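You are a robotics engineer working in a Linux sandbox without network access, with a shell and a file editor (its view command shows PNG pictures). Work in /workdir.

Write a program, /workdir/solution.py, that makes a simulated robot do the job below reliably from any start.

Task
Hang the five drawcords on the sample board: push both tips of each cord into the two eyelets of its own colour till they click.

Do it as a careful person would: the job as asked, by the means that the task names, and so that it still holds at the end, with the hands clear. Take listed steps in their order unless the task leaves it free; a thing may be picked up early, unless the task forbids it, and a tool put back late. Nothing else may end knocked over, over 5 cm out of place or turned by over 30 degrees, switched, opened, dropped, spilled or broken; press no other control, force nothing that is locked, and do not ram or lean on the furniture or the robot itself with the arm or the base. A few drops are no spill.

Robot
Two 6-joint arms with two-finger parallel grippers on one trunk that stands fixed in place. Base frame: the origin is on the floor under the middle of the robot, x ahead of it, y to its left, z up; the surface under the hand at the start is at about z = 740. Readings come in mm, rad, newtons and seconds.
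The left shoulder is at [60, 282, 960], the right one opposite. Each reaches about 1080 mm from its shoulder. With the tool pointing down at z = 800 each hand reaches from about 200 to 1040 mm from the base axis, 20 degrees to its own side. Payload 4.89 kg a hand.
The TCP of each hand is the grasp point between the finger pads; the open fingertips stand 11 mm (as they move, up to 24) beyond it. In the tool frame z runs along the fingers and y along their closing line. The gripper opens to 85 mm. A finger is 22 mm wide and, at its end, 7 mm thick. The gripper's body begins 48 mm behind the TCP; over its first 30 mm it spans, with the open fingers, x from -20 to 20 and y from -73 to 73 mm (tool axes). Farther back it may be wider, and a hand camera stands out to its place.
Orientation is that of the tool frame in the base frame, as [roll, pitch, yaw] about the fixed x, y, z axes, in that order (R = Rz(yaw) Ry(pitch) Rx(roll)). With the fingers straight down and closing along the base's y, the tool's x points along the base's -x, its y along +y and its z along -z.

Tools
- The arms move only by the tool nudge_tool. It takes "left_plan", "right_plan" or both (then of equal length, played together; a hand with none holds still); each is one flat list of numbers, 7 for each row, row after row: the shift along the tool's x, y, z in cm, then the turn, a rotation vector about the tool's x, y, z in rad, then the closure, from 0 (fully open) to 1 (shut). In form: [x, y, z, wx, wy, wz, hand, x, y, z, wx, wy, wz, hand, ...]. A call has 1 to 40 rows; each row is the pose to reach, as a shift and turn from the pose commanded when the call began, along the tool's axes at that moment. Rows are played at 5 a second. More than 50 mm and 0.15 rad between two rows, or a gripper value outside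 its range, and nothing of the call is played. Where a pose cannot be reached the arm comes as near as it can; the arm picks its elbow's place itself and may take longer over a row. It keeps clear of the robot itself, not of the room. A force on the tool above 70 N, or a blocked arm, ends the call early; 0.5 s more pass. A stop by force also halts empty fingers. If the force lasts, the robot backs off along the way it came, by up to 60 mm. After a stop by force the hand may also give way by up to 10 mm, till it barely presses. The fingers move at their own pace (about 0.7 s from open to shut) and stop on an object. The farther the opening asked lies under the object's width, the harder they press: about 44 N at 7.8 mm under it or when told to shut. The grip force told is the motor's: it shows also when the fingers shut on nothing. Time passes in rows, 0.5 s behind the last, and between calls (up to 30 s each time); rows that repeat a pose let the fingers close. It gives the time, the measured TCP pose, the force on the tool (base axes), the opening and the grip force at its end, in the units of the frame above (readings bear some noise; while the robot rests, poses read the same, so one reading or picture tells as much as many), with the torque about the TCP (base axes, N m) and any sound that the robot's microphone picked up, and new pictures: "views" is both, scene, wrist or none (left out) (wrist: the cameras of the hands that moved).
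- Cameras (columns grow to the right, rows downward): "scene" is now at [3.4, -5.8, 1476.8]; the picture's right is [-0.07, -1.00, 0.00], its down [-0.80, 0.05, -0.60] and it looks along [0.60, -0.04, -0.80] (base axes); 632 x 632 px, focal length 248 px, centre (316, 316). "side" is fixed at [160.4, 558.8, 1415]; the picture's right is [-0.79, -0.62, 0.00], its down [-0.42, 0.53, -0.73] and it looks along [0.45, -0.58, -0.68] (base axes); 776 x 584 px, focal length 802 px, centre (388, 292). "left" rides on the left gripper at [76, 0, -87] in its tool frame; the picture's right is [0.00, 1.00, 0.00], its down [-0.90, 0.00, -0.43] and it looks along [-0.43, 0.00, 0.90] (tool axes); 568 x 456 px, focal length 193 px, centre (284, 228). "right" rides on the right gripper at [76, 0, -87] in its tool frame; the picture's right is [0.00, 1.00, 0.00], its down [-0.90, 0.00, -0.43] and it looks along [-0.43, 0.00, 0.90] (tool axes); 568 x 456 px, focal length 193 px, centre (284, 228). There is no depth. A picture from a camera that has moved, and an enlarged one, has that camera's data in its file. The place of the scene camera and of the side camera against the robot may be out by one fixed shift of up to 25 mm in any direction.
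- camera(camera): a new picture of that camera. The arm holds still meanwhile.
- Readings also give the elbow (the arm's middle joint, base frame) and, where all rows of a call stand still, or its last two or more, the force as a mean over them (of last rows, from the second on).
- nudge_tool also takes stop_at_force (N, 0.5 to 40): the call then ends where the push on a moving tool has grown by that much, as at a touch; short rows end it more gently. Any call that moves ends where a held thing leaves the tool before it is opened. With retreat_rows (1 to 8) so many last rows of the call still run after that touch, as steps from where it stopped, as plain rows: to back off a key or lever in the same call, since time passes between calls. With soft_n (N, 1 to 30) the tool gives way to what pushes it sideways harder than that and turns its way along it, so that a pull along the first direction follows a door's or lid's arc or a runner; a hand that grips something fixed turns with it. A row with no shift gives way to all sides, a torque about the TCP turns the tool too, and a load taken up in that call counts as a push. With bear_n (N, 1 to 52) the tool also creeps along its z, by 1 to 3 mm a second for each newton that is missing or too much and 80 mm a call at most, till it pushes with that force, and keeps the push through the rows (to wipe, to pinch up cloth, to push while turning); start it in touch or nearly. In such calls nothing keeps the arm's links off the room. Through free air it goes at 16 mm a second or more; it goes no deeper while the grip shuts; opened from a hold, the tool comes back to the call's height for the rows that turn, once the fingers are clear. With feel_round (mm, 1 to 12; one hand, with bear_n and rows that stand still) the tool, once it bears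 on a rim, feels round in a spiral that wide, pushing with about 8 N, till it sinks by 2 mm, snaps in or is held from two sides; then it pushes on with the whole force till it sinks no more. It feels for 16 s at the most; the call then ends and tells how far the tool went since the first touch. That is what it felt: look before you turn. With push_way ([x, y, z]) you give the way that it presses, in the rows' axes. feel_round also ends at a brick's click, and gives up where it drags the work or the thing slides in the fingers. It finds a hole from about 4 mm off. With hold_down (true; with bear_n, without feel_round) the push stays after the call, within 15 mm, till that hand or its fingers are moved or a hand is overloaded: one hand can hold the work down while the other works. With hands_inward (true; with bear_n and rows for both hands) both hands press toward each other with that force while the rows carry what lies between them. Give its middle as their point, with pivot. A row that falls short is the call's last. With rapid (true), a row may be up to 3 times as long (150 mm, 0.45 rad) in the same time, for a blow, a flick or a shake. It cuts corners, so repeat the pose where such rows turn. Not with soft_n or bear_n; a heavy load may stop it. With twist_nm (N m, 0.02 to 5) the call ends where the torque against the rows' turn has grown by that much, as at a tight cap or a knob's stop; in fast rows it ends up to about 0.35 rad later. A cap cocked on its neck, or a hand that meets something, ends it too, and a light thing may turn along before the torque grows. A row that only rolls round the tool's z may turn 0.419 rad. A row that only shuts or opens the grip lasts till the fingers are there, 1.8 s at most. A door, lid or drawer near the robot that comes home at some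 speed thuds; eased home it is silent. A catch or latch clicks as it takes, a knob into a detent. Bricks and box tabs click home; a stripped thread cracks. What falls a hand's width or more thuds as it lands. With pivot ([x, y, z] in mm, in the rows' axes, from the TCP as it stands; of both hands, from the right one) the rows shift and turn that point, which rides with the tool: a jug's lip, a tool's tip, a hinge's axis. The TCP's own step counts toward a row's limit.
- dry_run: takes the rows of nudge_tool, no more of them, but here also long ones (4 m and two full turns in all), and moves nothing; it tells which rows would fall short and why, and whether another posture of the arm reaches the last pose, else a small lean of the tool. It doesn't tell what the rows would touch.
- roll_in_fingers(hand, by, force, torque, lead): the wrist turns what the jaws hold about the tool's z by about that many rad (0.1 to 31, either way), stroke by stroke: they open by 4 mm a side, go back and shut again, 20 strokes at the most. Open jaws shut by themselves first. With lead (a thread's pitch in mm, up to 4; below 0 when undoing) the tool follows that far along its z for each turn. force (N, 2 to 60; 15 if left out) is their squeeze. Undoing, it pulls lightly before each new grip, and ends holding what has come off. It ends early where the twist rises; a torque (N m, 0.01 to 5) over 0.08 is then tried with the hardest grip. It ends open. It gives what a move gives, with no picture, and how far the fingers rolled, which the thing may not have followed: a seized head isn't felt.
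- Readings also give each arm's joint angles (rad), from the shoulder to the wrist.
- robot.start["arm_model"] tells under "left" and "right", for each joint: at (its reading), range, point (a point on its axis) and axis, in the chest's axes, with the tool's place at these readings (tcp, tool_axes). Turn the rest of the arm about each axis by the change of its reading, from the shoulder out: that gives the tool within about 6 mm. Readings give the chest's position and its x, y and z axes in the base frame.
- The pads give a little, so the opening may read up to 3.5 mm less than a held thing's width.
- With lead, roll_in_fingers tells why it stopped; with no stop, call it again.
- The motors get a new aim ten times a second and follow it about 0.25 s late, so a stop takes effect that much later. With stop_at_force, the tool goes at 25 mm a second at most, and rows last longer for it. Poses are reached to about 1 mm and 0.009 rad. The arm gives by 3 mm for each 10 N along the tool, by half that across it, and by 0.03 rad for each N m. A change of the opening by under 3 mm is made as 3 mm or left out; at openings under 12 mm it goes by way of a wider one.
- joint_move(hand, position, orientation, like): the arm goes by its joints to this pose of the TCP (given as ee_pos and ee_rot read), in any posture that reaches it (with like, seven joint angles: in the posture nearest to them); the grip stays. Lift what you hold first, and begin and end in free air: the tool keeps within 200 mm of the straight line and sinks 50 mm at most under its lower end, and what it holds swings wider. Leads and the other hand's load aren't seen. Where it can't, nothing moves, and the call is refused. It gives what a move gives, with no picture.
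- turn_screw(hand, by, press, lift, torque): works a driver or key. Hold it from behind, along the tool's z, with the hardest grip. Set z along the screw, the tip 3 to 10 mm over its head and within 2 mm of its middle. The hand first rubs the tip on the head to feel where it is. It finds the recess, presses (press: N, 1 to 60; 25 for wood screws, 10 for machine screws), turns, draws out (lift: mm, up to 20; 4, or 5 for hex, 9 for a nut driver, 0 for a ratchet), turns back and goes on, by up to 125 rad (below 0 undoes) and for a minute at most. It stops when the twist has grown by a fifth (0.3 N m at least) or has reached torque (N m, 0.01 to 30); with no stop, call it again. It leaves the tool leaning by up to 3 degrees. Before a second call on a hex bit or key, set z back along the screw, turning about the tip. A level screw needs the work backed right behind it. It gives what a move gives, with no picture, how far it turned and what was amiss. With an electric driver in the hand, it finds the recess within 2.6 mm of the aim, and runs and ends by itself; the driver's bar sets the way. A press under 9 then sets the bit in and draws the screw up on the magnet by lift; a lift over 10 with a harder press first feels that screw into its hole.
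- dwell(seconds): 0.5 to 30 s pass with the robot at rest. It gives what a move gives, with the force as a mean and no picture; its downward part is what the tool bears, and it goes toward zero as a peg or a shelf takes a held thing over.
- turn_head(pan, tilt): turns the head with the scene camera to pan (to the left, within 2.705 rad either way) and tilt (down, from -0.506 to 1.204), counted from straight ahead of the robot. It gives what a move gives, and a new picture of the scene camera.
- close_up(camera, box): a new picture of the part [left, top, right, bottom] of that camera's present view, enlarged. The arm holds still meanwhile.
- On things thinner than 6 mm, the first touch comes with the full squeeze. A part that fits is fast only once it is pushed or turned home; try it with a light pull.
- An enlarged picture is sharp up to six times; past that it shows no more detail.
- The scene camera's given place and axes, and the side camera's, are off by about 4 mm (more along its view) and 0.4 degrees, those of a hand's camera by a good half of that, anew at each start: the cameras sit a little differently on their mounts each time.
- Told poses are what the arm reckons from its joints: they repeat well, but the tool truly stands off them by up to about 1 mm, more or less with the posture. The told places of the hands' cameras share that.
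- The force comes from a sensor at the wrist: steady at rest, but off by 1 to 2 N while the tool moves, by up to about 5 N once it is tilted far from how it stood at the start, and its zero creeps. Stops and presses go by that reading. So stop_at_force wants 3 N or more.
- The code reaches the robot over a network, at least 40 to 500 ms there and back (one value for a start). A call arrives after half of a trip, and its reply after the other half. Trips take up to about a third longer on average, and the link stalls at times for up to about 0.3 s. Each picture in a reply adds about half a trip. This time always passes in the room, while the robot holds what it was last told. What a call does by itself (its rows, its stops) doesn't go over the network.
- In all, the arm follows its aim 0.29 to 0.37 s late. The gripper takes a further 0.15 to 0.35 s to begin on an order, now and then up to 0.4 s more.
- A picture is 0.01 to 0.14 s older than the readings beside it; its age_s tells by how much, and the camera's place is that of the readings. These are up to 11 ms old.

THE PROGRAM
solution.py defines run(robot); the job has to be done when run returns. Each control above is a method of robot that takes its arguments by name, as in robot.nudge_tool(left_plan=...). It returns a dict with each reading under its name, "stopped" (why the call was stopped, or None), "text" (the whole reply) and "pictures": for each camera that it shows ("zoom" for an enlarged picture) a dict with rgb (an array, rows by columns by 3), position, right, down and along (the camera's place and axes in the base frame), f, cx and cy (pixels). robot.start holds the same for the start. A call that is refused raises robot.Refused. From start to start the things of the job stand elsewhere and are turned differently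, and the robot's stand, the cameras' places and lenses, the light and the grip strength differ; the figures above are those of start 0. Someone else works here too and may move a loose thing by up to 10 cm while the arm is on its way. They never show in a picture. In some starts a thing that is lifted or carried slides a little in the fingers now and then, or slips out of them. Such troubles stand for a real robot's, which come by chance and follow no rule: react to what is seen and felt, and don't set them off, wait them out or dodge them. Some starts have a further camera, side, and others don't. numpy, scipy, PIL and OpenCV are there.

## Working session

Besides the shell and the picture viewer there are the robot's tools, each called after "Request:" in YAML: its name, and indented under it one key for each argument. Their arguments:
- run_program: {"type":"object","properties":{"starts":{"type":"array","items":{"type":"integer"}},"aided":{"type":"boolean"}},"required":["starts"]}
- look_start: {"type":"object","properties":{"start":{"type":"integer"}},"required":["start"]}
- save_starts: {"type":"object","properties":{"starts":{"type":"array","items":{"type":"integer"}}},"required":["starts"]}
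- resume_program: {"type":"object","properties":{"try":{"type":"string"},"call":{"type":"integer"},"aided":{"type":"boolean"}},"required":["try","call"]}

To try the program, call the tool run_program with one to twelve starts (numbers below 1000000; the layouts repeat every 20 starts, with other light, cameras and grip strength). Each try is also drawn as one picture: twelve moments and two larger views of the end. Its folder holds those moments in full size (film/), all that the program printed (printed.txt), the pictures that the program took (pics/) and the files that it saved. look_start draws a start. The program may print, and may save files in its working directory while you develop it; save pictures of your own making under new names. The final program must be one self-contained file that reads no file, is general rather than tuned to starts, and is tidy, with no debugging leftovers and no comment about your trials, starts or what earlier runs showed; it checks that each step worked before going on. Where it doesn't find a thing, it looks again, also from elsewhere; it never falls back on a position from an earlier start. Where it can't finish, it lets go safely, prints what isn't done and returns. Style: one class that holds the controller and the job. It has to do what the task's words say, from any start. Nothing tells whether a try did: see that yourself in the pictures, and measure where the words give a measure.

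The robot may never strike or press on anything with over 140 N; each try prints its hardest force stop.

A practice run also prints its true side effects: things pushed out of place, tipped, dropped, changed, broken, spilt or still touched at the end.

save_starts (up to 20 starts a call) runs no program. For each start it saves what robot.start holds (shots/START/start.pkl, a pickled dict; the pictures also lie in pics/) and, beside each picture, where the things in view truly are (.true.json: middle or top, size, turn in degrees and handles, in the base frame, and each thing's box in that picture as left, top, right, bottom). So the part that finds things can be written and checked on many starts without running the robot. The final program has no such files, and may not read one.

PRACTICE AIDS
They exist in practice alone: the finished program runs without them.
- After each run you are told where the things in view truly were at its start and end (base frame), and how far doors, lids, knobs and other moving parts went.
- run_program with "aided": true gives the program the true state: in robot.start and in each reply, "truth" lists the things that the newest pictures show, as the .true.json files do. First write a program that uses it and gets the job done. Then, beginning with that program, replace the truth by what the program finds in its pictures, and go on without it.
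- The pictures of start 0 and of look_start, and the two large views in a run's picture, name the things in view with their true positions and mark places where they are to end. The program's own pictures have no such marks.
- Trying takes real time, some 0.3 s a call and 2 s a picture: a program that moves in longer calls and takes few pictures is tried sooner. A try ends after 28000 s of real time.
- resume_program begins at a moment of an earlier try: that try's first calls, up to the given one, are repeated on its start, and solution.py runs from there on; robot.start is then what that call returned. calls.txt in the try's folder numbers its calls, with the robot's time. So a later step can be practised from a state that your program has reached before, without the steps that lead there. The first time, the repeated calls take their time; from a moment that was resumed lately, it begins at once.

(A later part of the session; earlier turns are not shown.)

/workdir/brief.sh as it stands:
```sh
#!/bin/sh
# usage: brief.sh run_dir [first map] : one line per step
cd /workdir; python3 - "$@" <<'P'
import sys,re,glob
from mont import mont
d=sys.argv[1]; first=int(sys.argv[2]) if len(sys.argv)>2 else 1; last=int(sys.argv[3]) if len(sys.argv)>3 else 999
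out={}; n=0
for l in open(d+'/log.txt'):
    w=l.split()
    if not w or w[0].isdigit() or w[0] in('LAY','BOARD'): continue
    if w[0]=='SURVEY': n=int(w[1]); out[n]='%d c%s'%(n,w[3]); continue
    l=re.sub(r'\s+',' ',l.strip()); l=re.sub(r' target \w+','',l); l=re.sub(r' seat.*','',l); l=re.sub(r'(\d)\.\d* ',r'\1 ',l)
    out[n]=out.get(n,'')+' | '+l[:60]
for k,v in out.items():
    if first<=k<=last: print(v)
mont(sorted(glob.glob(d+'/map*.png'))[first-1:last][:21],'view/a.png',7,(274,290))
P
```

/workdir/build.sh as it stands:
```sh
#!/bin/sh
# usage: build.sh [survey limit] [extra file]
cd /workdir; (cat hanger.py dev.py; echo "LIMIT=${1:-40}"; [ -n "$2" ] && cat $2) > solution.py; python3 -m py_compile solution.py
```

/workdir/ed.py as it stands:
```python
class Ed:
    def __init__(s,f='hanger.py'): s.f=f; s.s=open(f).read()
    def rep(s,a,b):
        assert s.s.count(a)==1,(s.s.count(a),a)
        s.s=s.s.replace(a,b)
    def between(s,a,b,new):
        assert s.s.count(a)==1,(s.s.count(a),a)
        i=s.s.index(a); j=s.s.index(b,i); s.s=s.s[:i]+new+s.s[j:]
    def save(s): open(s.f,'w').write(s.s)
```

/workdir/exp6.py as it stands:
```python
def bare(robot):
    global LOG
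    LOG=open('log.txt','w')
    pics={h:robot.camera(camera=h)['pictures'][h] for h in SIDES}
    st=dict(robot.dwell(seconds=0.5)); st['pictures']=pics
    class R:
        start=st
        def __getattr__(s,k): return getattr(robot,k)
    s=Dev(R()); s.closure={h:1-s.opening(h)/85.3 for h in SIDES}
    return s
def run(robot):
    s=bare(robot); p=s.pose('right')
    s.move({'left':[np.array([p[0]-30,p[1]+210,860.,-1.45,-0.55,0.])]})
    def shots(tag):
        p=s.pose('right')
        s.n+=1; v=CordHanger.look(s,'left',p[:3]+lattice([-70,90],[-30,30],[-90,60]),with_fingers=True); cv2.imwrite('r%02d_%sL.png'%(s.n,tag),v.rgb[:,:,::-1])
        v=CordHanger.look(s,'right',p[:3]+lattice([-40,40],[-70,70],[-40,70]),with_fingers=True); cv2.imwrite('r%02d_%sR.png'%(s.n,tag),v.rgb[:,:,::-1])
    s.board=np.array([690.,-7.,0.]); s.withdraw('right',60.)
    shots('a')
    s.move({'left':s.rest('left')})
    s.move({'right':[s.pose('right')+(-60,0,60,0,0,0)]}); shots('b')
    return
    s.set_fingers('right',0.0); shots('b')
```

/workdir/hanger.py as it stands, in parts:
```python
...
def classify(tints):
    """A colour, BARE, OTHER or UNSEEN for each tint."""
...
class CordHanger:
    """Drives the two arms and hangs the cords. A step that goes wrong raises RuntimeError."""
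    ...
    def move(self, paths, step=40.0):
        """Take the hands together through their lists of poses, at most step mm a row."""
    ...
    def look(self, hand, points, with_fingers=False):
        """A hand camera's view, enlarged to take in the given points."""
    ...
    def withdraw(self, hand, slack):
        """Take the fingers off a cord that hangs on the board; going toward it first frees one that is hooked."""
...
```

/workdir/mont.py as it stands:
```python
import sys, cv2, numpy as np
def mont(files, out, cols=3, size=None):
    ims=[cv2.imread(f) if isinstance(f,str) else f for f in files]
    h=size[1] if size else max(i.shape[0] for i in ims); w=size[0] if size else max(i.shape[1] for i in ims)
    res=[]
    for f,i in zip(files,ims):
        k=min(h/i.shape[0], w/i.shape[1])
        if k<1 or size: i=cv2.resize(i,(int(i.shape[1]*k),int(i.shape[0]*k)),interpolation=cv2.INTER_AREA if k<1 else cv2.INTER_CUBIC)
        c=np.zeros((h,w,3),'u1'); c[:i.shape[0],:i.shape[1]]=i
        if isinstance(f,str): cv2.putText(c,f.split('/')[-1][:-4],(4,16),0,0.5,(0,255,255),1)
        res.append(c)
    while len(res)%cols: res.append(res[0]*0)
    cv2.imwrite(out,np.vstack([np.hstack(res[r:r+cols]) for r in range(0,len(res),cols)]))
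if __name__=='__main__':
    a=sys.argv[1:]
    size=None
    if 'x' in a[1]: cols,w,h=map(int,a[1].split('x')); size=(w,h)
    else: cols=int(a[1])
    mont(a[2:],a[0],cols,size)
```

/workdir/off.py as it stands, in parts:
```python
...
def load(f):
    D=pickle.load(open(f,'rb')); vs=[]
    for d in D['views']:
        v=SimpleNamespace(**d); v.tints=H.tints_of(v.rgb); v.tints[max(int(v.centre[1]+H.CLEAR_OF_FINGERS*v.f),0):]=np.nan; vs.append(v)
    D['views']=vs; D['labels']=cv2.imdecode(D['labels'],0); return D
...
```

Request:
resume_program:
  try: "runs/049_start55"
  call: 377
  aided: true

```text
start 55: the program ran to its end; ended at 682 s after 13 calls; force stops 0; side effects: none; picture: runs/052_start55/film.png
truly, at the start (base frame, mm): red drawcord middle [489.0, 52.0, 743.0]; red cord tip middle [571.0, 86.0, 746.0], turned -81.0 degrees; red cord tip middle [577.0, 45.0, 746.0], turned -81.0 degrees; yellow drawcord middle [497.0, 161.0, 743.0]; yellow cord tip middle [568.0, 214.0, 746.0], turned -67.0 degrees; yellow cord tip middle [585.0, 175.0, 746.0], turned -67.0 degrees; blue drawcord middle [501.0, -95.0, 743.0]; blue cord tip middle [588.0, -73.0, 746.0], turned -90.0 degrees; blue cord tip middle [588.0, -115.0, 746.0], turned -90.0 degrees; white drawcord middle [929.0, -96.0, 761.0]; white cord tip middle [962.0, -68.0, 746.0], turned 34.0 degrees; white cord tip middle [969.0, -43.0, 747.0], turned 33.0 degrees; black drawcord middle [540.0, -207.0, 743.0]; black cord tip middle [628.0, -218.0, 746.0], turned -111.0 degrees; black cord tip middle [613.0, -258.0, 746.0], turned -111.0 degrees; large lock spring middle [500.0, 290.0, 763.0], turned -90.0 degrees
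truly, at the end (base frame, mm): red drawcord middle [598.0, 153.0, 780.0]; red cord tip middle [684.0, 172.0, 792.0], turned -90.0 degrees; red cord tip middle [684.0, 132.0, 792.0], turned -90.0 degrees; yellow drawcord middle [599.0, 72.0, 778.0]; yellow cord tip middle [683.0, 92.0, 792.0], turned -90.0 degrees; yellow cord tip middle [684.0, 52.0, 792.0], turned -90.0 degrees; blue drawcord middle [599.0, -6.0, 780.0]; blue cord tip middle [684.0, 12.0, 792.0], turned -90.0 degrees; blue cord tip middle [684.0, -28.0, 792.0], turned -90.0 degrees; white drawcord middle [608.0, -73.0, 776.0]; white cord tip middle [683.0, -68.0, 792.0], turned 86.0 degrees; white cord tip middle [684.0, -108.0, 792.0], turned -90.0 degrees; black drawcord middle [320.0, 85.0, 743.0]; black cord tip middle [383.0, 1.0, 746.0], turned -165.0 degrees; black cord tip middle [247.0, 6.0, 746.0], turned 159.0 degrees; large lock spring middle [500.0, 328.0, 763.0], turned -90.0 degrees
```

```bash
cd /workdir && cat runs/052_start55/log.txt | cut -c1-170; python3 mont.py view/b.png 2x600x480 runs/052_start55/r0*.png
```

```text
    1 666.1 l 13 [563.6  141.4  860.    -1.45  -0.55  -0.  ] err [-0.1  0.   0. ] F [0.7, -0.8, 0.0] w 85.2   
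    2 667.6 r 1 [592.5  -68.8  798.    -0.     0.     0.01] err [-1.1 -0.1  0.8] F [1.4, 0.3, -0.5] w 44.4   
    3 669.5 r 6 [645.6  -69.   804.1   -0.     0.     0.01] err [-0.4  -0.17  0.1 ] F [-1.1, 1.7, -0.3] w 44.4   
    4 675.8 r 28 [646.3 -68.7 939.4  -0.   -0.   -0. ] err [ 0.3   0.13 -0.6 ] F [0.8, -0.5, -0.5] w 44.8 {'stop_at_force': 4.0}  
    5 680.6 l 18 [ 470.   329.7 1120.6   -0.     0.    -0. ] err [ 0.  -0.3  0.6] F [0.2, 0.0, -0.2] w 85.2   
    6 681.9 r 3 [586.3 -68.8 999.2  -0.   -0.   -0. ] err [ 0.1 -0.1 -0.3] F [0.9, -0.7, -0.3] w 44.8   
```

View /workdir/view/b.png

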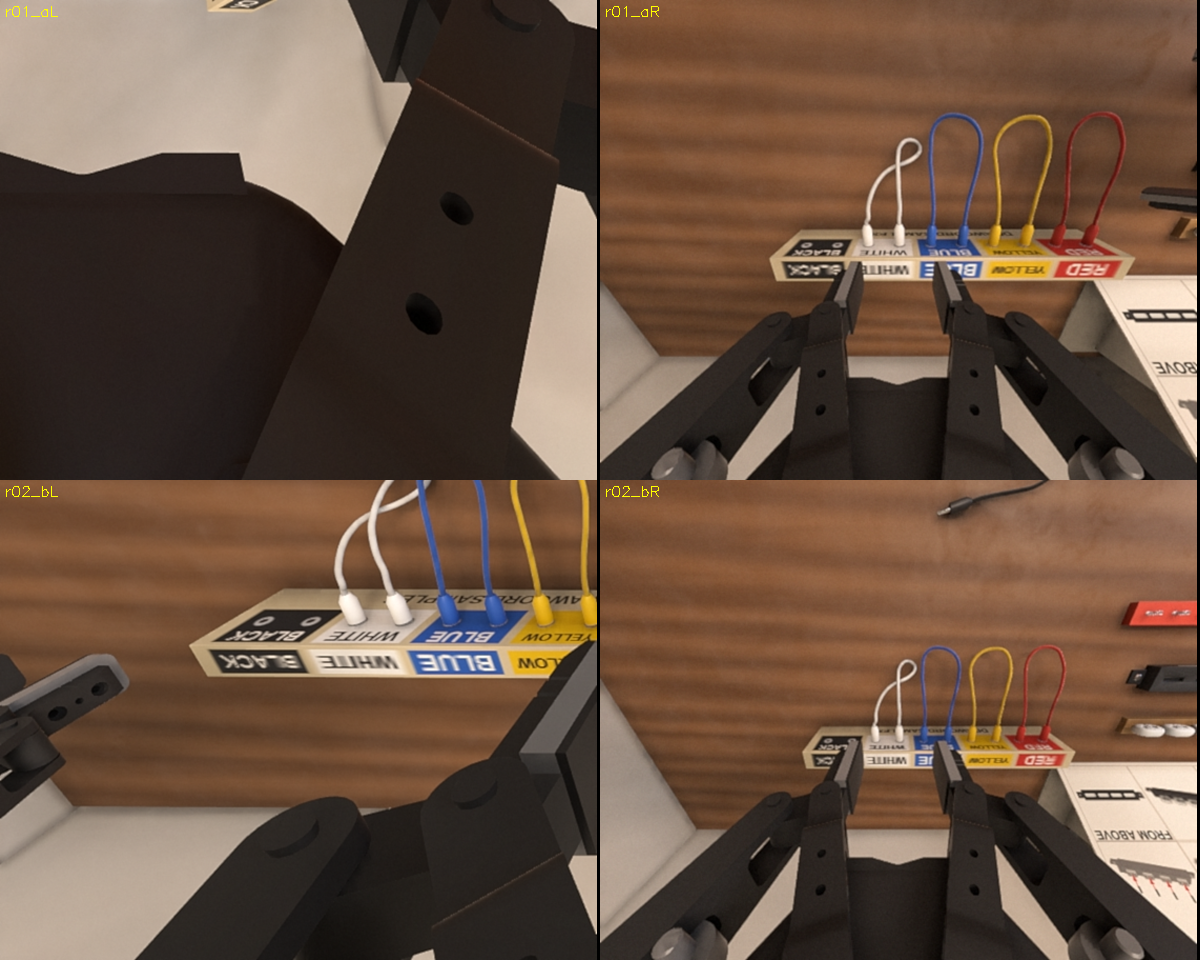

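```bash
cd /workdir && python3 - <<'P'
from ed import Ed
e=Ed('exp6.py')
e.rep("s.withdraw('right',60.)","s.withdraw('right',45.)")
e.rep("    s.move({'left':[np.array([p[0]-30,p[1]+210,860.,-1.45,-0.55,0.])]})\n","")
e.between("        s.n+=1; v=Cord","        v=CordHanger.look(s,'right'","        s.n+=1\n")
e.rep("    s.board=np","    shots('0'); s.board=np")
e.save()
P
./build.sh 6 exp6.py
```

```text
(no output)
```

Request:
resume_program:
  try: "runs/049_start55"
  call: 342
  aided: true

```text
start 55: the program ran to its end; ended at 618 s after 11 calls; force stops 0; side effects: none; picture: runs/053_start55/film.png
truly, at the start (base frame, mm): red drawcord middle [489.0, 52.0, 743.0]; red cord tip middle [571.0, 86.0, 746.0], turned -81.0 degrees; red cord tip middle [577.0, 45.0, 746.0], turned -81.0 degrees; yellow drawcord middle [497.0, 161.0, 743.0]; yellow cord tip middle [568.0, 214.0, 746.0], turned -67.0 degrees; yellow cord tip middle [585.0, 175.0, 746.0], turned -67.0 degrees; blue drawcord middle [501.0, -95.0, 743.0]; blue cord tip middle [588.0, -73.0, 746.0], turned -90.0 degrees; blue cord tip middle [588.0, -115.0, 746.0], turned -90.0 degrees; white drawcord middle [929.0, -96.0, 761.0]; white cord tip middle [962.0, -68.0, 746.0], turned 34.0 degrees; white cord tip middle [969.0, -43.0, 747.0], turned 33.0 degrees; black drawcord middle [540.0, -207.0, 743.0]; black cord tip middle [628.0, -218.0, 746.0], turned -111.0 degrees; black cord tip middle [613.0, -258.0, 746.0], turned -111.0 degrees; large lock spring middle [500.0, 290.0, 763.0], turned -90.0 degrees
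truly, at the end (base frame, mm): red drawcord middle [598.0, 153.0, 780.0]; red cord tip middle [684.0, 172.0, 792.0], turned -90.0 degrees; red cord tip middle [684.0, 132.0, 792.0], turned -90.0 degrees; yellow drawcord middle [599.0, 72.0, 778.0]; yellow cord tip middle [683.0, 92.0, 792.0], turned -90.0 degrees; yellow cord tip middle [684.0, 52.0, 792.0], turned -90.0 degrees; blue drawcord middle [599.0, -7.0, 780.0]; blue cord tip middle [684.0, 12.0, 792.0], turned -90.0 degrees; blue cord tip middle [684.0, -28.0, 792.0], turned -90.0 degrees; white drawcord middle [548.0, -146.0, 765.0]; white cord tip middle [459.0, -251.0, 746.0], turned -36.0 degrees; white cord tip middle [684.0, -108.0, 792.0], turned -90.0 degrees; black drawcord middle [320.0, 85.0, 743.0]; black cord tip middle [383.0, 1.0, 746.0], turned -165.0 degrees; black cord tip middle [247.0, 6.0, 746.0], turned 159.0 degrees; large lock spring middle [500.0, 328.0, 763.0], turned -90.0 degrees
```

```bash
cd /workdir && cat runs/053_start55/log.txt | cut -c1-200; python3 mont.py view/b.png 3x600x480 runs/053_start55/r0*.png
```

```text
    1 605.8 r 1 [ 430.2  -225.7   767.1     0.47   -0.01   -0.01] err [1.4 1.3 0.7] F [5.6, 3.1, 0.5] w 44.0   
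    2 607.5 r 5 [ 468.1  -207.    770.1     0.46    0.01   -0.01] err [-2.19 -1.74 -3.  ] F [0.4, -0.5, -0.2] w 44.0   
    3 615.0 r 34 [ 469.8  -206.1   940.3     0.47    0.      0.  ] err [-0.49 -0.84  0.3 ] F [0.7, -0.1, -0.2] w 44.0 {'stop_at_force': 4.0}  
    4 616.1 l 1 [ 469.3  329.9 1119.5   -0.     0.     0. ] err [-0.7 -0.1 -0.5] F [0.3, -0.4, 0.5] w 85.2   
    5 617.5 r 3 [ 409.4  -206.5  1000.4     0.47   -0.      0.  ] err [-0.4 -0.5  0.2] F [0.6, -0.2, -0.1] w 44.0   
```

View /workdir/view/b.png

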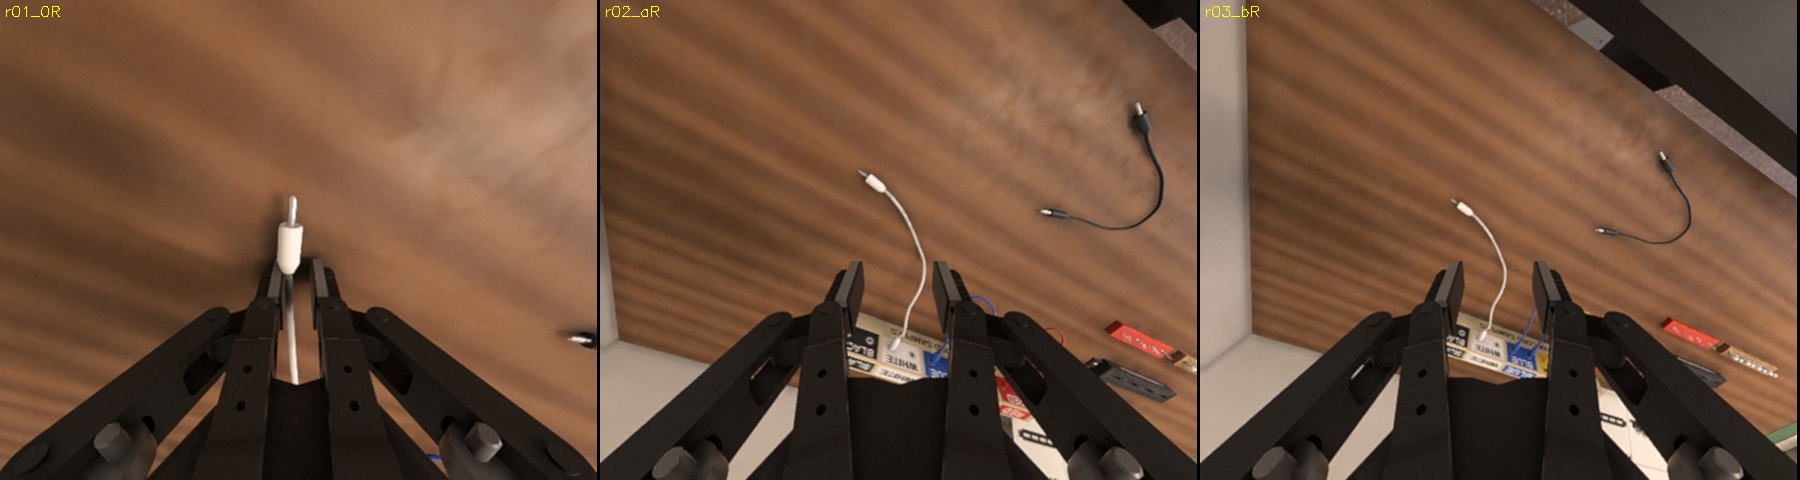

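```bash
cd /workdir && cp hanger.py hanger_v5.py && ./build.sh 70
```

```text
(no output)
```

Request:
run_program:
  starts: [71,75,91,95,131,135]
  aided: true

```text
start 71: the program ran to its end; ended at 694 s after 372 calls; force stops 0; side effects: none; picture: runs/054_start71/film.png
truly, at the start (base frame, mm): red drawcord middle [622.0, 106.0, 743.0]; red cord tip middle [712.0, 94.0, 746.0], turned -121.0 degrees; red cord tip middle [691.0, 58.0, 746.0], turned -121.0 degrees; yellow drawcord middle [563.0, 161.0, 743.0]; yellow cord tip middle [650.0, 180.0, 746.0], turned -91.0 degrees; yellow cord tip middle [649.0, 138.0, 746.0], turned -91.0 degrees; blue drawcord middle [884.0, -64.0, 755.0]; blue cord tip middle [838.0, -25.0, 746.0], turned -42.0 degrees; blue cord tip middle [854.0, -70.0, 752.0], turned -69.0 degrees; white drawcord middle [630.0, -37.0, 743.0]; white cord tip middle [713.0, -69.0, 746.0], turned -125.0 degrees; white cord tip middle [689.0, -104.0, 746.0], turned -125.0 degrees; black drawcord middle [510.0, -155.0, 743.0]; black cord tip middle [599.0, -148.0, 746.0], turned -98.0 degrees; black cord tip middle [593.0, -189.0, 746.0], turned -98.0 degrees; large lock housing middle [735.0, 374.0, 766.0], turned -90.0 degrees
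truly, at the end (base frame, mm): red drawcord middle [651.0, 139.0, 779.0]; red cord tip middle [734.0, 172.0, 792.0], turned -90.0 degrees; red cord tip middle [734.0, 132.0, 792.0], turned -90.0 degrees; yellow drawcord middle [649.0, 74.0, 778.0]; yellow cord tip middle [734.0, 92.0, 792.0], turned -90.0 degrees; yellow cord tip middle [734.0, 53.0, 792.0], turned -90.0 degrees; blue drawcord middle [716.0, -55.0, 766.0]; blue cord tip middle [734.0, 12.0, 792.0], turned -90.0 degrees; blue cord tip middle [732.0, -28.0, 792.0], turned -90.0 degrees; white drawcord middle [649.0, -86.0, 778.0]; white cord tip middle [734.0, -68.0, 792.0], turned -90.0 degrees; white cord tip middle [734.0, -108.0, 792.0], turned -90.0 degrees; black drawcord middle [649.0, -166.0, 780.0]; black cord tip middle [734.0, -148.0, 792.0], turned -90.0 degrees; black cord tip middle [734.0, -188.0, 792.0], turned -89.0 degrees; spring rack middle [550.0, 347.0, 750.0], turned -90.0 degrees
All five cords are hung.
surveys 18 clock 693.5

start 75: the program ran to its end; ended at 645 s after 361 calls; force stops 0; side effects: none; picture: runs/054_start75/film.png
truly, at the start (base frame, mm): red drawcord middle [489.0, 52.0, 743.0]; red cord tip middle [571.0, 86.0, 746.0], turned -81.0 degrees; red cord tip middle [577.0, 45.0, 746.0], turned -81.0 degrees; yellow drawcord middle [497.0, 161.0, 743.0]; yellow cord tip middle [568.0, 214.0, 746.0], turned -67.0 degrees; yellow cord tip middle [585.0, 175.0, 746.0], turned -67.0 degrees; blue drawcord middle [501.0, -95.0, 743.0]; blue cord tip middle [588.0, -73.0, 746.0], turned -90.0 degrees; blue cord tip middle [588.0, -115.0, 746.0], turned -90.0 degrees; white drawcord middle [929.0, -96.0, 761.0]; white cord tip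 middle [962.0, -68.0, 746.0], turned 34.0 degrees; white cord tip middle [969.0, -43.0, 747.0], turned 33.0 degrees; black drawcord middle [540.0, -207.0, 743.0]; black cord tip middle [628.0, -218.0, 746.0], turned -111.0 degrees; black cord tip middle [613.0, -258.0, 746.0], turned -111.0 degrees; large lock spring middle [500.0, 290.0, 763.0], turned -90.0 degrees
truly, at the end (base frame, mm): red drawcord middle [599.0, 153.0, 780.0]; red cord tip middle [684.0, 172.0, 792.0], turned -90.0 degrees; red cord tip middle [684.0, 132.0, 792.0], turned -90.0 degrees; yellow drawcord middle [599.0, 73.0, 779.0]; yellow cord tip middle [684.0, 92.0, 792.0], turned -90.0 degrees; yellow cord tip middle [684.0, 52.0, 792.0], turned -90.0 degrees; blue drawcord middle [599.0, -6.0, 778.0]; blue cord tip middle [684.0, 12.0, 792.0], turned -90.0 degrees; blue cord tip middle [684.0, -28.0, 792.0], turned -90.0 degrees; white drawcord middle [609.0, -71.0, 774.0]; white cord tip middle [683.0, -68.0, 792.0], turned 84.0 degrees; white cord tip middle [684.0, -108.0, 792.0], turned -91.0 degrees; black drawcord middle [599.0, -165.0, 778.0]; black cord tip middle [684.0, -148.0, 792.0], turned -90.0 degrees; black cord tip middle [684.0, -188.0, 792.0], turned -90.0 degrees; large lock spring middle [500.0, 290.0, 763.0], turned -90.0 degrees
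All five cords are hung.
surveys 17 clock 644.0

start 91: the program ran to its end; ended at 2379 s after 1296 calls; force stops 0; side effects: none; picture: runs/054_start91/film.png
truly, at the start (base frame, mm): red drawcord middle [622.0, 106.0, 743.0]; red cord tip middle [712.0, 94.0, 746.0], turned -121.0 degrees; red cord tip middle [691.0, 58.0, 746.0], turned -121.0 degrees; yellow drawcord middle [563.0, 161.0, 743.0]; yellow cord tip middle [650.0, 180.0, 746.0], turned -91.0 degrees; yellow cord tip middle [649.0, 138.0, 746.0], turned -91.0 degrees; blue drawcord middle [884.0, -64.0, 755.0]; blue cord tip middle [854.0, -70.0, 752.0], turned -69.0 degrees; white drawcord middle [630.0, -37.0, 743.0]; white cord tip middle [713.0, -69.0, 746.0], turned -125.0 degrees; white cord tip middle [689.0, -104.0, 746.0], turned -125.0 degrees; black drawcord middle [510.0, -155.0, 743.0]; black cord tip middle [599.0, -148.0, 746.0], turned -98.0 degrees; black cord tip middle [593.0, -189.0, 746.0], turned -98.0 degrees; spring rack middle [550.0, 347.0, 750.0], turned -90.0 degrees; large lock housing middle [735.0, 374.0, 766.0], turned -90.0 degrees
truly, at the end (base frame, mm): red drawcord middle [651.0, 141.0, 779.0]; red cord tip middle [734.0, 172.0, 792.0], turned -90.0 degrees; red cord tip middle [733.0, 133.0, 792.0], turned -91.0 degrees; yellow drawcord middle [650.0, 70.0, 778.0]; yellow cord tip middle [734.0, 93.0, 792.0], turned -91.0 degrees; yellow cord tip middle [734.0, 53.0, 792.0], turned -91.0 degrees; blue drawcord middle [711.0, -49.0, 762.0]; blue cord tip middle [730.0, 12.0, 792.0], turned -90.0 degrees; blue cord tip middle [733.0, -27.0, 792.0], turned -91.0 degrees; white drawcord middle [651.0, -91.0, 775.0]; white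 cord tip middle [734.0, -67.0, 792.0], turned -91.0 degrees; white cord tip middle [734.0, -108.0, 792.0], turned -90.0 degrees; black drawcord middle [649.0, -165.0, 780.0]; black cord tip middle [734.0, -148.0, 792.0], turned -90.0 degrees; black cord tip middle [734.0, -188.0, 792.0], turned -89.0 degrees; large lock spring middle [550.0, 328.0, 763.0], turned -90.0 degrees
Setback: the cord slipped out of the fingers
Setback: the cord slipped out of the fingers
Setback: the fingers missed the yellow cord
Setback: the cord slipped out of the fingers
Setback: the yellow cord can't be taken where it was seen
Setback: the cord slipped out of the fingers
Setback: the fingers missed the yellow cord
Setback: the fingers missed the yellow cord
Setback: the cord slipped out of the fingers
Setback: the cord slipped out of the fingers
Setback: the cord slipped out of the fingers
Setback: the fingers missed the yellow cord
Setback: the cord slipped out of the fingers
Setback: the fingers missed the yellow cord
Setback: the yellow cord's tip can't be taken as it lies
Setback: the cord slipped out of the fingers
Setback: the cord slipped out of the fingers
Setback: the cord slipped out of the fingers
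Setback: the cord slipped out of the fingers
All five cords are hung.
surveys 59 clock 2377.8

start 95: the program ran to its end; ended at 774 s after 444 calls; force stops 0; side effects: none; picture: runs/054_start95/film.png
truly, at the start (base frame, mm): red drawcord middle [489.0, 52.0, 743.0]; red cord tip middle [571.0, 86.0, 746.0], turned -81.0 degrees; red cord tip middle [577.0, 45.0, 746.0], turned -81.0 degrees; yellow drawcord middle [497.0, 161.0, 743.0]; yellow cord tip middle [568.0, 214.0, 746.0], turned -67.0 degrees; yellow cord tip middle [585.0, 175.0, 746.0], turned -67.0 degrees; blue drawcord middle [501.0, -95.0, 743.0]; blue cord tip middle [588.0, -73.0, 746.0], turned -90.0 degrees; blue cord tip middle [588.0, -115.0, 746.0], turned -90.0 degrees; white drawcord middle [929.0, -96.0, 761.0]; white cord tip middle [962.0, -68.0, 746.0], turned 34.0 degrees; white cord tip middle [969.0, -43.0, 747.0], turned 33.0 degrees; black drawcord middle [540.0, -207.0, 743.0]; black cord tip middle [628.0, -218.0, 746.0], turned -111.0 degrees; black cord tip middle [613.0, -258.0, 746.0], turned -111.0 degrees; large lock spring middle [500.0, 290.0, 763.0], turned -90.0 degrees
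truly, at the end (base frame, mm): red drawcord middle [599.0, 153.0, 781.0]; red cord tip middle [684.0, 172.0, 792.0], turned -90.0 degrees; red cord tip middle [684.0, 132.0, 792.0], turned -90.0 degrees; yellow drawcord middle [599.0, 73.0, 779.0]; yellow cord tip middle [684.0, 92.0, 792.0], turned -90.0 degrees; yellow cord tip middle [684.0, 52.0, 792.0], turned -90.0 degrees; blue drawcord middle [599.0, -5.0, 778.0]; blue cord tip middle [684.0, 12.0, 792.0], turned -90.0 degrees; blue cord tip middle [684.0, -27.0, 792.0], turned -91.0 degrees; white drawcord middle [629.0, -111.0, 761.0]; white cord tip middle [684.0, -67.0, 792.0], turned -96.0 degrees; white cord tip middle [684.0, -108.0, 792.0], turned 90.0 degrees; black drawcord middle [599.0, -166.0, 780.0]; black cord tip middle [684.0, -148.0, 792.0], turned -90.0 degrees; black cord tip middle [684.0, -188.0, 792.0], turned -90.0 degrees; large lock spring middle [500.0, 290.0, 763.0], turned -90.0 degrees
Setback: the tip did not click into its eyelet
Setback: the white cord's tip can't be taken as it lies
Setback: the white cord's tip can't be taken as it lies
All five cords are hung.
surveys 20 clock 773.8

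start 131: the program ran to its end; ended at 875 s after 481 calls; force stops 0; side effects: none; picture: runs/054_start131/film.png
truly, at the start (base frame, mm): red drawcord middle [622.0, 106.0, 743.0]; red cord tip middle [712.0, 94.0, 746.0], turned -121.0 degrees; red cord tip middle [691.0, 58.0, 746.0], turned -121.0 degrees; yellow drawcord middle [563.0, 161.0, 743.0]; yellow cord tip middle [650.0, 180.0, 746.0], turned -91.0 degrees; yellow cord tip middle [649.0, 138.0, 746.0], turned -91.0 degrees; blue drawcord middle [884.0, -64.0, 755.0]; blue cord tip middle [838.0, -25.0, 746.0], turned -42.0 degrees; white drawcord middle [630.0, -37.0, 743.0]; white cord tip middle [713.0, -69.0, 746.0], turned -125.0 degrees; white cord tip middle [689.0, -104.0, 746.0], turned -125.0 degrees; black drawcord middle [510.0, -155.0, 743.0]; black cord tip middle [599.0, -148.0, 746.0], turned -98.0 degrees; black cord tip middle [593.0, -189.0, 746.0], turned -98.0 degrees; large lock spring middle [550.0, 290.0, 763.0], turned -90.0 degrees; spring rack middle [550.0, 347.0, 750.0], turned -90.0 degrees
truly, at the end (base frame, mm): red drawcord middle [651.0, 139.0, 779.0]; red cord tip middle [733.0, 172.0, 792.0], turned -90.0 degrees; red cord tip middle [734.0, 132.0, 792.0], turned -90.0 degrees; yellow drawcord middle [649.0, 73.0, 778.0]; yellow cord tip middle [734.0, 92.0, 792.0], turned -90.0 degrees; yellow cord tip middle [734.0, 53.0, 792.0], turned -90.0 degrees; blue drawcord middle [672.0, -17.0, 784.0]; blue cord tip middle [734.0, 12.0, 792.0], turned -90.0 degrees; blue cord tip middle [734.0, -28.0, 792.0], turned 90.0 degrees; white drawcord middle [648.0, -87.0, 779.0]; white cord tip middle [733.0, -68.0, 792.0], turned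 -90.0 degrees; white cord tip middle [734.0, -108.0, 792.0], turned -90.0 degrees; black drawcord middle [649.0, -166.0, 778.0]; black cord tip middle [734.0, -148.0, 792.0], turned -90.0 degrees; black cord tip middle [734.0, -188.0, 792.0], turned -89.0 degrees; large lock spring middle [550.0, 290.0, 763.0], turned -90.0 degrees
Setback: the fingers did not come down on the table
Setback: the fingers did not come down on the table
Setback: the tip did not click into its eyelet
Setback: the white cord can't be taken where it was seen
All five cords are hung.
surveys 22 clock 874.1

start 135: the program ran to its end; ended at 622 s after 361 calls; force stops 0; side effects: none; picture: runs/054_start135/film.png
truly, at the start (base frame, mm): red drawcord middle [489.0, 52.0, 743.0]; red cord tip middle [571.0, 86.0, 746.0], turned -81.0 degrees; red cord tip middle [577.0, 45.0, 746.0], turned -81.0 degrees; yellow drawcord middle [497.0, 161.0, 743.0]; yellow cord tip middle [568.0, 214.0, 746.0], turned -67.0 degrees; yellow cord tip middle [585.0, 175.0, 746.0], turned -67.0 degrees; blue drawcord middle [501.0, -95.0, 743.0]; blue cord tip middle [588.0, -73.0, 746.0], turned -90.0 degrees; blue cord tip middle [588.0, -115.0, 746.0], turned -90.0 degrees; white drawcord middle [929.0, -96.0, 761.0]; white cord tip middle [962.0, -68.0, 746.0], turned 34.0 degrees; white cord tip middle [969.0, -43.0, 747.0], turned 33.0 degrees; black drawcord middle [540.0, -207.0, 743.0]; black cord tip middle [628.0, -218.0, 746.0], turned -111.0 degrees; black cord tip middle [613.0, -258.0, 746.0], turned -111.0 degrees; large lock housing middle [685.0, 374.0, 766.0], turned -90.0 degrees
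truly, at the end (base frame, mm): red drawcord middle [598.0, 153.0, 781.0]; red cord tip middle [684.0, 172.0, 792.0], turned -90.0 degrees; red cord tip middle [684.0, 132.0, 792.0], turned -90.0 degrees; yellow drawcord middle [599.0, 74.0, 780.0]; yellow cord tip middle [684.0, 92.0, 792.0], turned -90.0 degrees; yellow cord tip middle [684.0, 52.0, 792.0], turned -90.0 degrees; blue drawcord middle [599.0, -6.0, 778.0]; blue cord tip middle [684.0, 12.0, 792.0], turned -90.0 degrees; blue cord tip middle [684.0, -27.0, 792.0], turned -90.0 degrees; white drawcord middle [606.0, -107.0, 788.0]; white cord tip middle [684.0, -67.0, 792.0], turned -88.0 degrees; white cord tip middle [684.0, -108.0, 792.0], turned -90.0 degrees; black drawcord middle [599.0, -165.0, 784.0]; black cord tip middle [684.0, -148.0, 792.0], turned -90.0 degrees; black cord tip middle [684.0, -188.0, 792.0], turned -90.0 degrees; large lock spring middle [500.0, 366.0, 763.0], turned -90.0 degrees
All five cords are hung.
surveys 17 clock 621.5
```

```bash
cd /workdir && ./brief.sh runs/054_start91 | cut -c1-210; ./brief.sh runs/054_start91 1 21 >/dev/null
```

```text
1 c17 | PICK left yellow [513 152 -1.05] pinch
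2 c38 | PICK left red [567 112 1.22] pinch
3 c59 | PICK left red [531 157 -0.15] tip | PLUG left 0 True t 4.1
4 c81 | FREE red 0 [-210 -131.] -127 | PICK left red [537 54 -2.22] tip | PLUG left 1 True t 4.1
5 c101 | FREE white 7 [-21 35.] -25 | UNPLUG right 7 | SETBACK the cord slipped out of the fingers
6 c116 | PICK left white [587 1 0.7] pinch
7 c138 | PICK left yellow [344 -6 1.26] tip | PLUG left 2 True t 3.9
8 c160 | COMB left 2 | UNFOLD True | end [-222 -96.]
9 c192 | COMB left 2 | UNFOLD True | end [-221 -96.]
10 c224 | COMB left 2 | UNFOLD True | end [-222 -96.]
11 c256 | COMB left 2 | UNFOLD True | end [-222 -96.]
12 c287 | UNPLUG left 2
13 c304 | PICK left yellow [429 20 -1.22] pinch
14 c325 | FREE white 7 [-346 316.] 89 | FREE white 7 [-466 279.] 133 | UNPLUG right 7 | SETBACK the cord slipped out of the fingers
15 c340 | PICK right yellow [470 -57 -1.05] pinch
16 c361 | PICK left yellow [319 -32 0.91] tip | SIGHT yaw 55 h 6 tilt 1 | PLUG left 3 True t 4.2
17 c388 | COMB left 3 | UNFOLD True | end [-220 -96.]
18 c419 | COMB left 3 | UNFOLD True | end [-221 -95.]
19 c451 | COMB left 3 | UNFOLD True | end [-220 -96.]
20 c482 | COMB left 3 | UNFOLD True | end [-311 -140.]
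21 c510 | UNPLUG left 3
22 c527 | PICK right yellow [422 -22 -1.22] pinch
23 c548 | PICK right yellow [326 -93 1.57] pinch | SETBACK the fingers missed the yellow cord
24 c569 | FREE white 7 [-345 316.] 86 | FREE white 7 [-466 278.] 136 | UNPLUG right 7 | SETBACK the cord slipped out of the fingers
25 c584 | PICK right yellow [ 621 -166 1.57] pinch | SETBACK the yellow cord can't be taken where it was seen
26 c597 | FREE white 7 [-345 317.] 85 | FREE white 7 [-465 282.] 127 | UNPLUG right 7 | SETBACK the cord slipped out of the fingers
27 c612 | PICK right yellow [ 552 -266 0.52] pinch | SETBACK the fingers missed the yellow cord
28 c631 | PICK right yellow [ 547 -268 0.52] pinch | SETBACK the fingers missed the yellow cord
29 c650 | FREE white 7 [-344 316.] 83 | FREE white 7 [-466 279.] 134 | UNPLUG right 7 | SETBACK the cord slipped out of the fingers
30 c665 | FREE white 7 [-344 316.] 84 | FREE white 7 [-466 282.] 129 | UNPLUG right 7 | SETBACK the cord slipped out of the fingers
31 c680 | FREE white 7 [-344 317.] 83 | FREE white 7 [-466 279.] 135 | UNPLUG right 7 | SETBACK the cord slipped out of the fingers
32 c695 | PICK right yellow [ 589 -230 1.05] pinch
33 c717 | PICK right yellow [423 -41 -1.05] pinch | SETBACK the fingers missed the yellow cord
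34 c738 | FREE white 7 [-345 316.] 85 | FREE white 7 [-464 282.] 124 | UNPLUG right 7 | SETBACK the cord slipped out of the fingers
35 c753 | PICK right yellow [622 -60 -1.22] pinch
36 c774 | PICK right yellow [442 5 -1.05] pinch | SETBACK the fingers missed the yellow cord
37 c795 | PICK right yellow [574 -16 -1.22] pinch
38 c817 | PICK left yellow [306 -56 1.37] tip | SETBACK the yellow cord's tip can't be taken as it lies
39 c834 | FREE white 7 [-344 317.] 84 | FREE white 7 [-465 281.] 129 | UNPLUG right 7 | SETBACK the cord slipped out of the fingers
40 c849 | FREE white 7 [-345 316.] 84 | FREE white 7 [-465 283.] 124 | UNPLUG right 7 | SETBACK the cord slipped out of the fingers
41 c864 | PICK right yellow [499 -33 -1.22] pinch
42 c886 | FREE white 7 [-344 317.] 83 | FREE white 7 [-466 283.] 128 | UNPLUG right 7 | SETBACK the cord slipped out of the fingers
43 c901 | PICK right yellow [ 449 -192 0.83] tip | SIGHT yaw 50 h 6 tilt 3 | PLUG right 2 True t 4.2
44 c928 | COMB left 2 | UNFOLD True | end [-222 -96.]
45 c960 | COMB left 2 | UNFOLD True | end [-310 -141.]
46 c988 | FREE yellow 2 [-272 -124.] -148 | PICK left yellow [476 -24 0 ] tip | SIGHT yaw -151 h 7 tilt -1 | PLUG left 3 True t 4.2 | UNFOLD True
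47 c1022 | FREE white 7 [-345 317.] 85 | FREE white 7 [-465 281.] 129 | UNPLUG right 7 | SETBACK the cord slipped out of the fingers
48 c1037 | PICK right black [ 451 -149 1.22] pinch
49 c1058 | PICK right blue [830 -30 0.85] tip | SIGHT yaw 48 h 7 tilt 0 | PLUG right 4 True t 4.1
50 c1082 | FREE blue 4 [-103 -60.] 127 | FREE blue 4 [-71 -63.] -5 | COMB right 4 | UNFOLD False | end [-308 -141.]
51 c1105 | FREE blue 4 [-108 -65.] 133 | FREE blue 4 [-77 -68.] -5 | PICK right blue [644 -56 0 ] tip | SIGHT yaw -5 h 12 tilt 24 | PLUG right 5 True t 19.9 | UNFOLD False
52 c1138 | PICK right black [ 425 -290 1.57] pinch
53 c1157 | PICK left white [282 161 2.22] tip | PLUG left 6 True t 4.1
54 c1179 | PICK right black [ 372 -303 0.17] pinch
55 c1200 | COMB right 6 | UNFOLD True | end [-219 -95.]
56 c1229 | FREE white 6 [-257 -141.] -132 | PICK right white [ 490 -198 0 ] tip | SIGHT yaw -132 h 5 tilt 1 | PLUG right 7 True t 4.3 | UNFOLD True
57 c1260 | PICK right black [320 5 1.77] tip | PLUG right 8 True t 4.0
58 c1279 | FREE black 8 [-251 -99.] -127 | PICK right black [ 497 -233 -2.22] tip | PLUG right 9 True t 4.1
59 c1296
```

View /workdir/view/a.png

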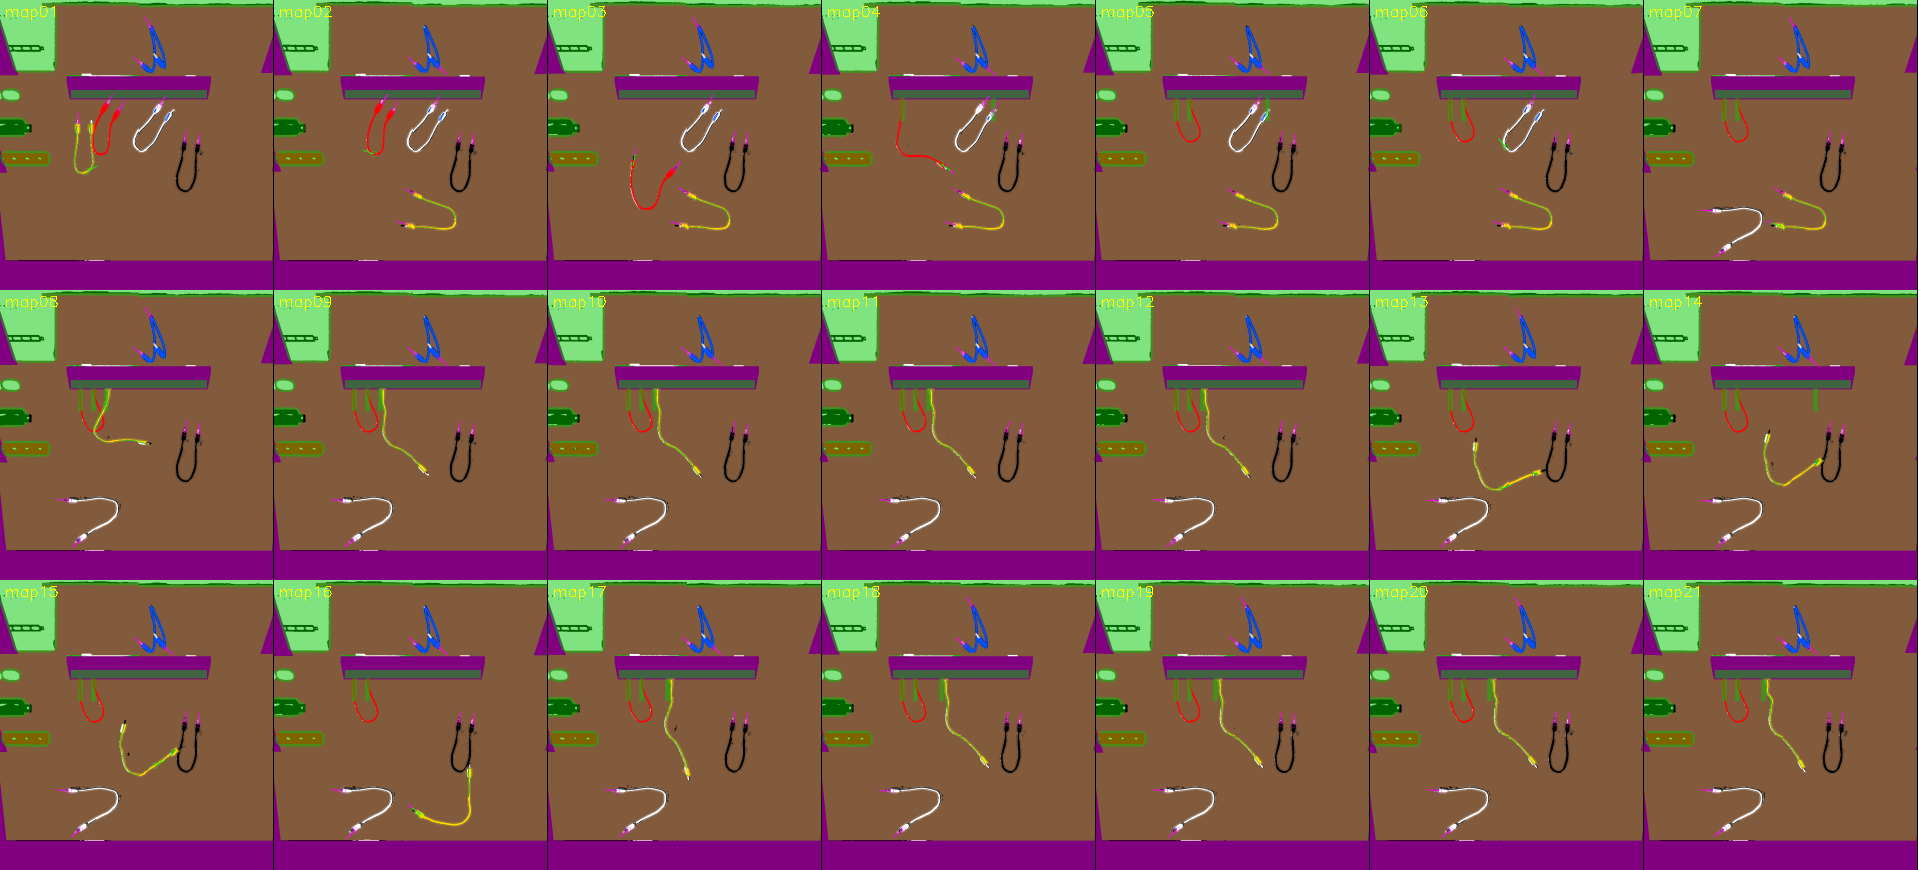

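```bash
cd /workdir && cat off.py; ls shots | tr '\n' ' '; cat > lab.py <<'P'
import sys
from off import *
PAL=np.array([[0,0,255],[0,220,255],[255,80,0],[255,255,255],[0,0,0],[60,90,130],[0,200,0],[128,0,128]],'u1')
D=load(sys.argv[1]); ims=[]
for i in map(int,sys.argv[2].split(',')):
    v=D['views'][i]; ims+= [v.rgb[:,:,::-1].copy(),PAL[H.classify(v.tints)]]
mont(ims,'view/b.png',2,(900,560))
P
python3 lab.py runs/054_start91/survey14.pkl 2,3
```

```text
import pickle,glob,importlib,numpy as np,cv2
from types import SimpleNamespace
import hanger as H
from mont import mont
np.set_printoptions(precision=2,suppress=True,linewidth=200)
PAL=np.array([[0,0,255],[0,220,255],[255,80,0],[255,255,255],[0,0,0],[60,90,130],[0,200,0],[128,0,128]],'u1')
def load(f):
    D=pickle.load(open(f,'rb')); vs=[]
    for d in D['views']:
        v=SimpleNamespace(**d); v.tints=H.tints_of(v.rgb); v.tints[max(int(v.centre[1]+H.CLEAR_OF_FINGERS*v.f),0):]=np.nan; vs.append(v)
    D['views']=vs; D['labels']=cv2.imdecode(D['labels'],0); return D
def hanger(D,edge=-490):
    s=H.CordHanger.__new__(H.CordHanger)
    s.board,s.order,s.filled,s.clicked,s.labels,s.edge,s.misses=D['board'],D['order'],set(D['filled']),set(D['clicked']),D['labels'].copy(),edge,[]
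    s.target=D['target']; s.laid=set(); s.balks=0; s.unruly=set(); s.combs=[0]*5
    s.read_map(); return s
def crop(s,c,r=120,k=3):
    im=PAL[s.labels].copy(); im[s.heights>H.LOW]=(im[s.heights>H.LOW]*0.5+(0,100,0)).astype('u1')
    i=(np.array(c[:2])-H.MAP_ORIGIN).astype(int)
    return cv2.resize(im[max(i[0]-r,0):i[0]+r,i[1]-r:i[1]+r][::-1,::-1],None,fx=k,fy=k,interpolation=cv2.INTER_NEAREST)
def tipdata(fs):
    out=[]
    for f in fs:
        for T in pickle.load(open(f,'rb')):
            vs=[]
            for d in T['views']:
                v=SimpleNamespace(**d); v.tints=H.tints_of(v.rgb); v.tints[max(int(v.centre[1]+H.CLEAR_OF_FINGERS*v.f),0):]=np.nan; vs.append(v)
            T['views']=vs; out.append(T)
    return out
def around(v,p,r=42,n=220,img=None):
    c=H.project(v,p); k=v.f*r/((p-v.position)@v.axes[:,2])
    g=H.lattice(np.linspace(-k,k,n),np.linspace(-k,k,n))[...,::-1]+c
    return cv2.remap(v.rgb[:,:,::-1] if img is None else img,g[...,0].astype('f4'),g[...,1].astype('f4'),cv2.INTER_LINEAR), (lambda q:(H.project(v,q)-c+k)/(2*k)*(n-1))
0 1 10 11 12 13 14 15 16 17 18 19 2 3 4 5 6 7 8 9 
```

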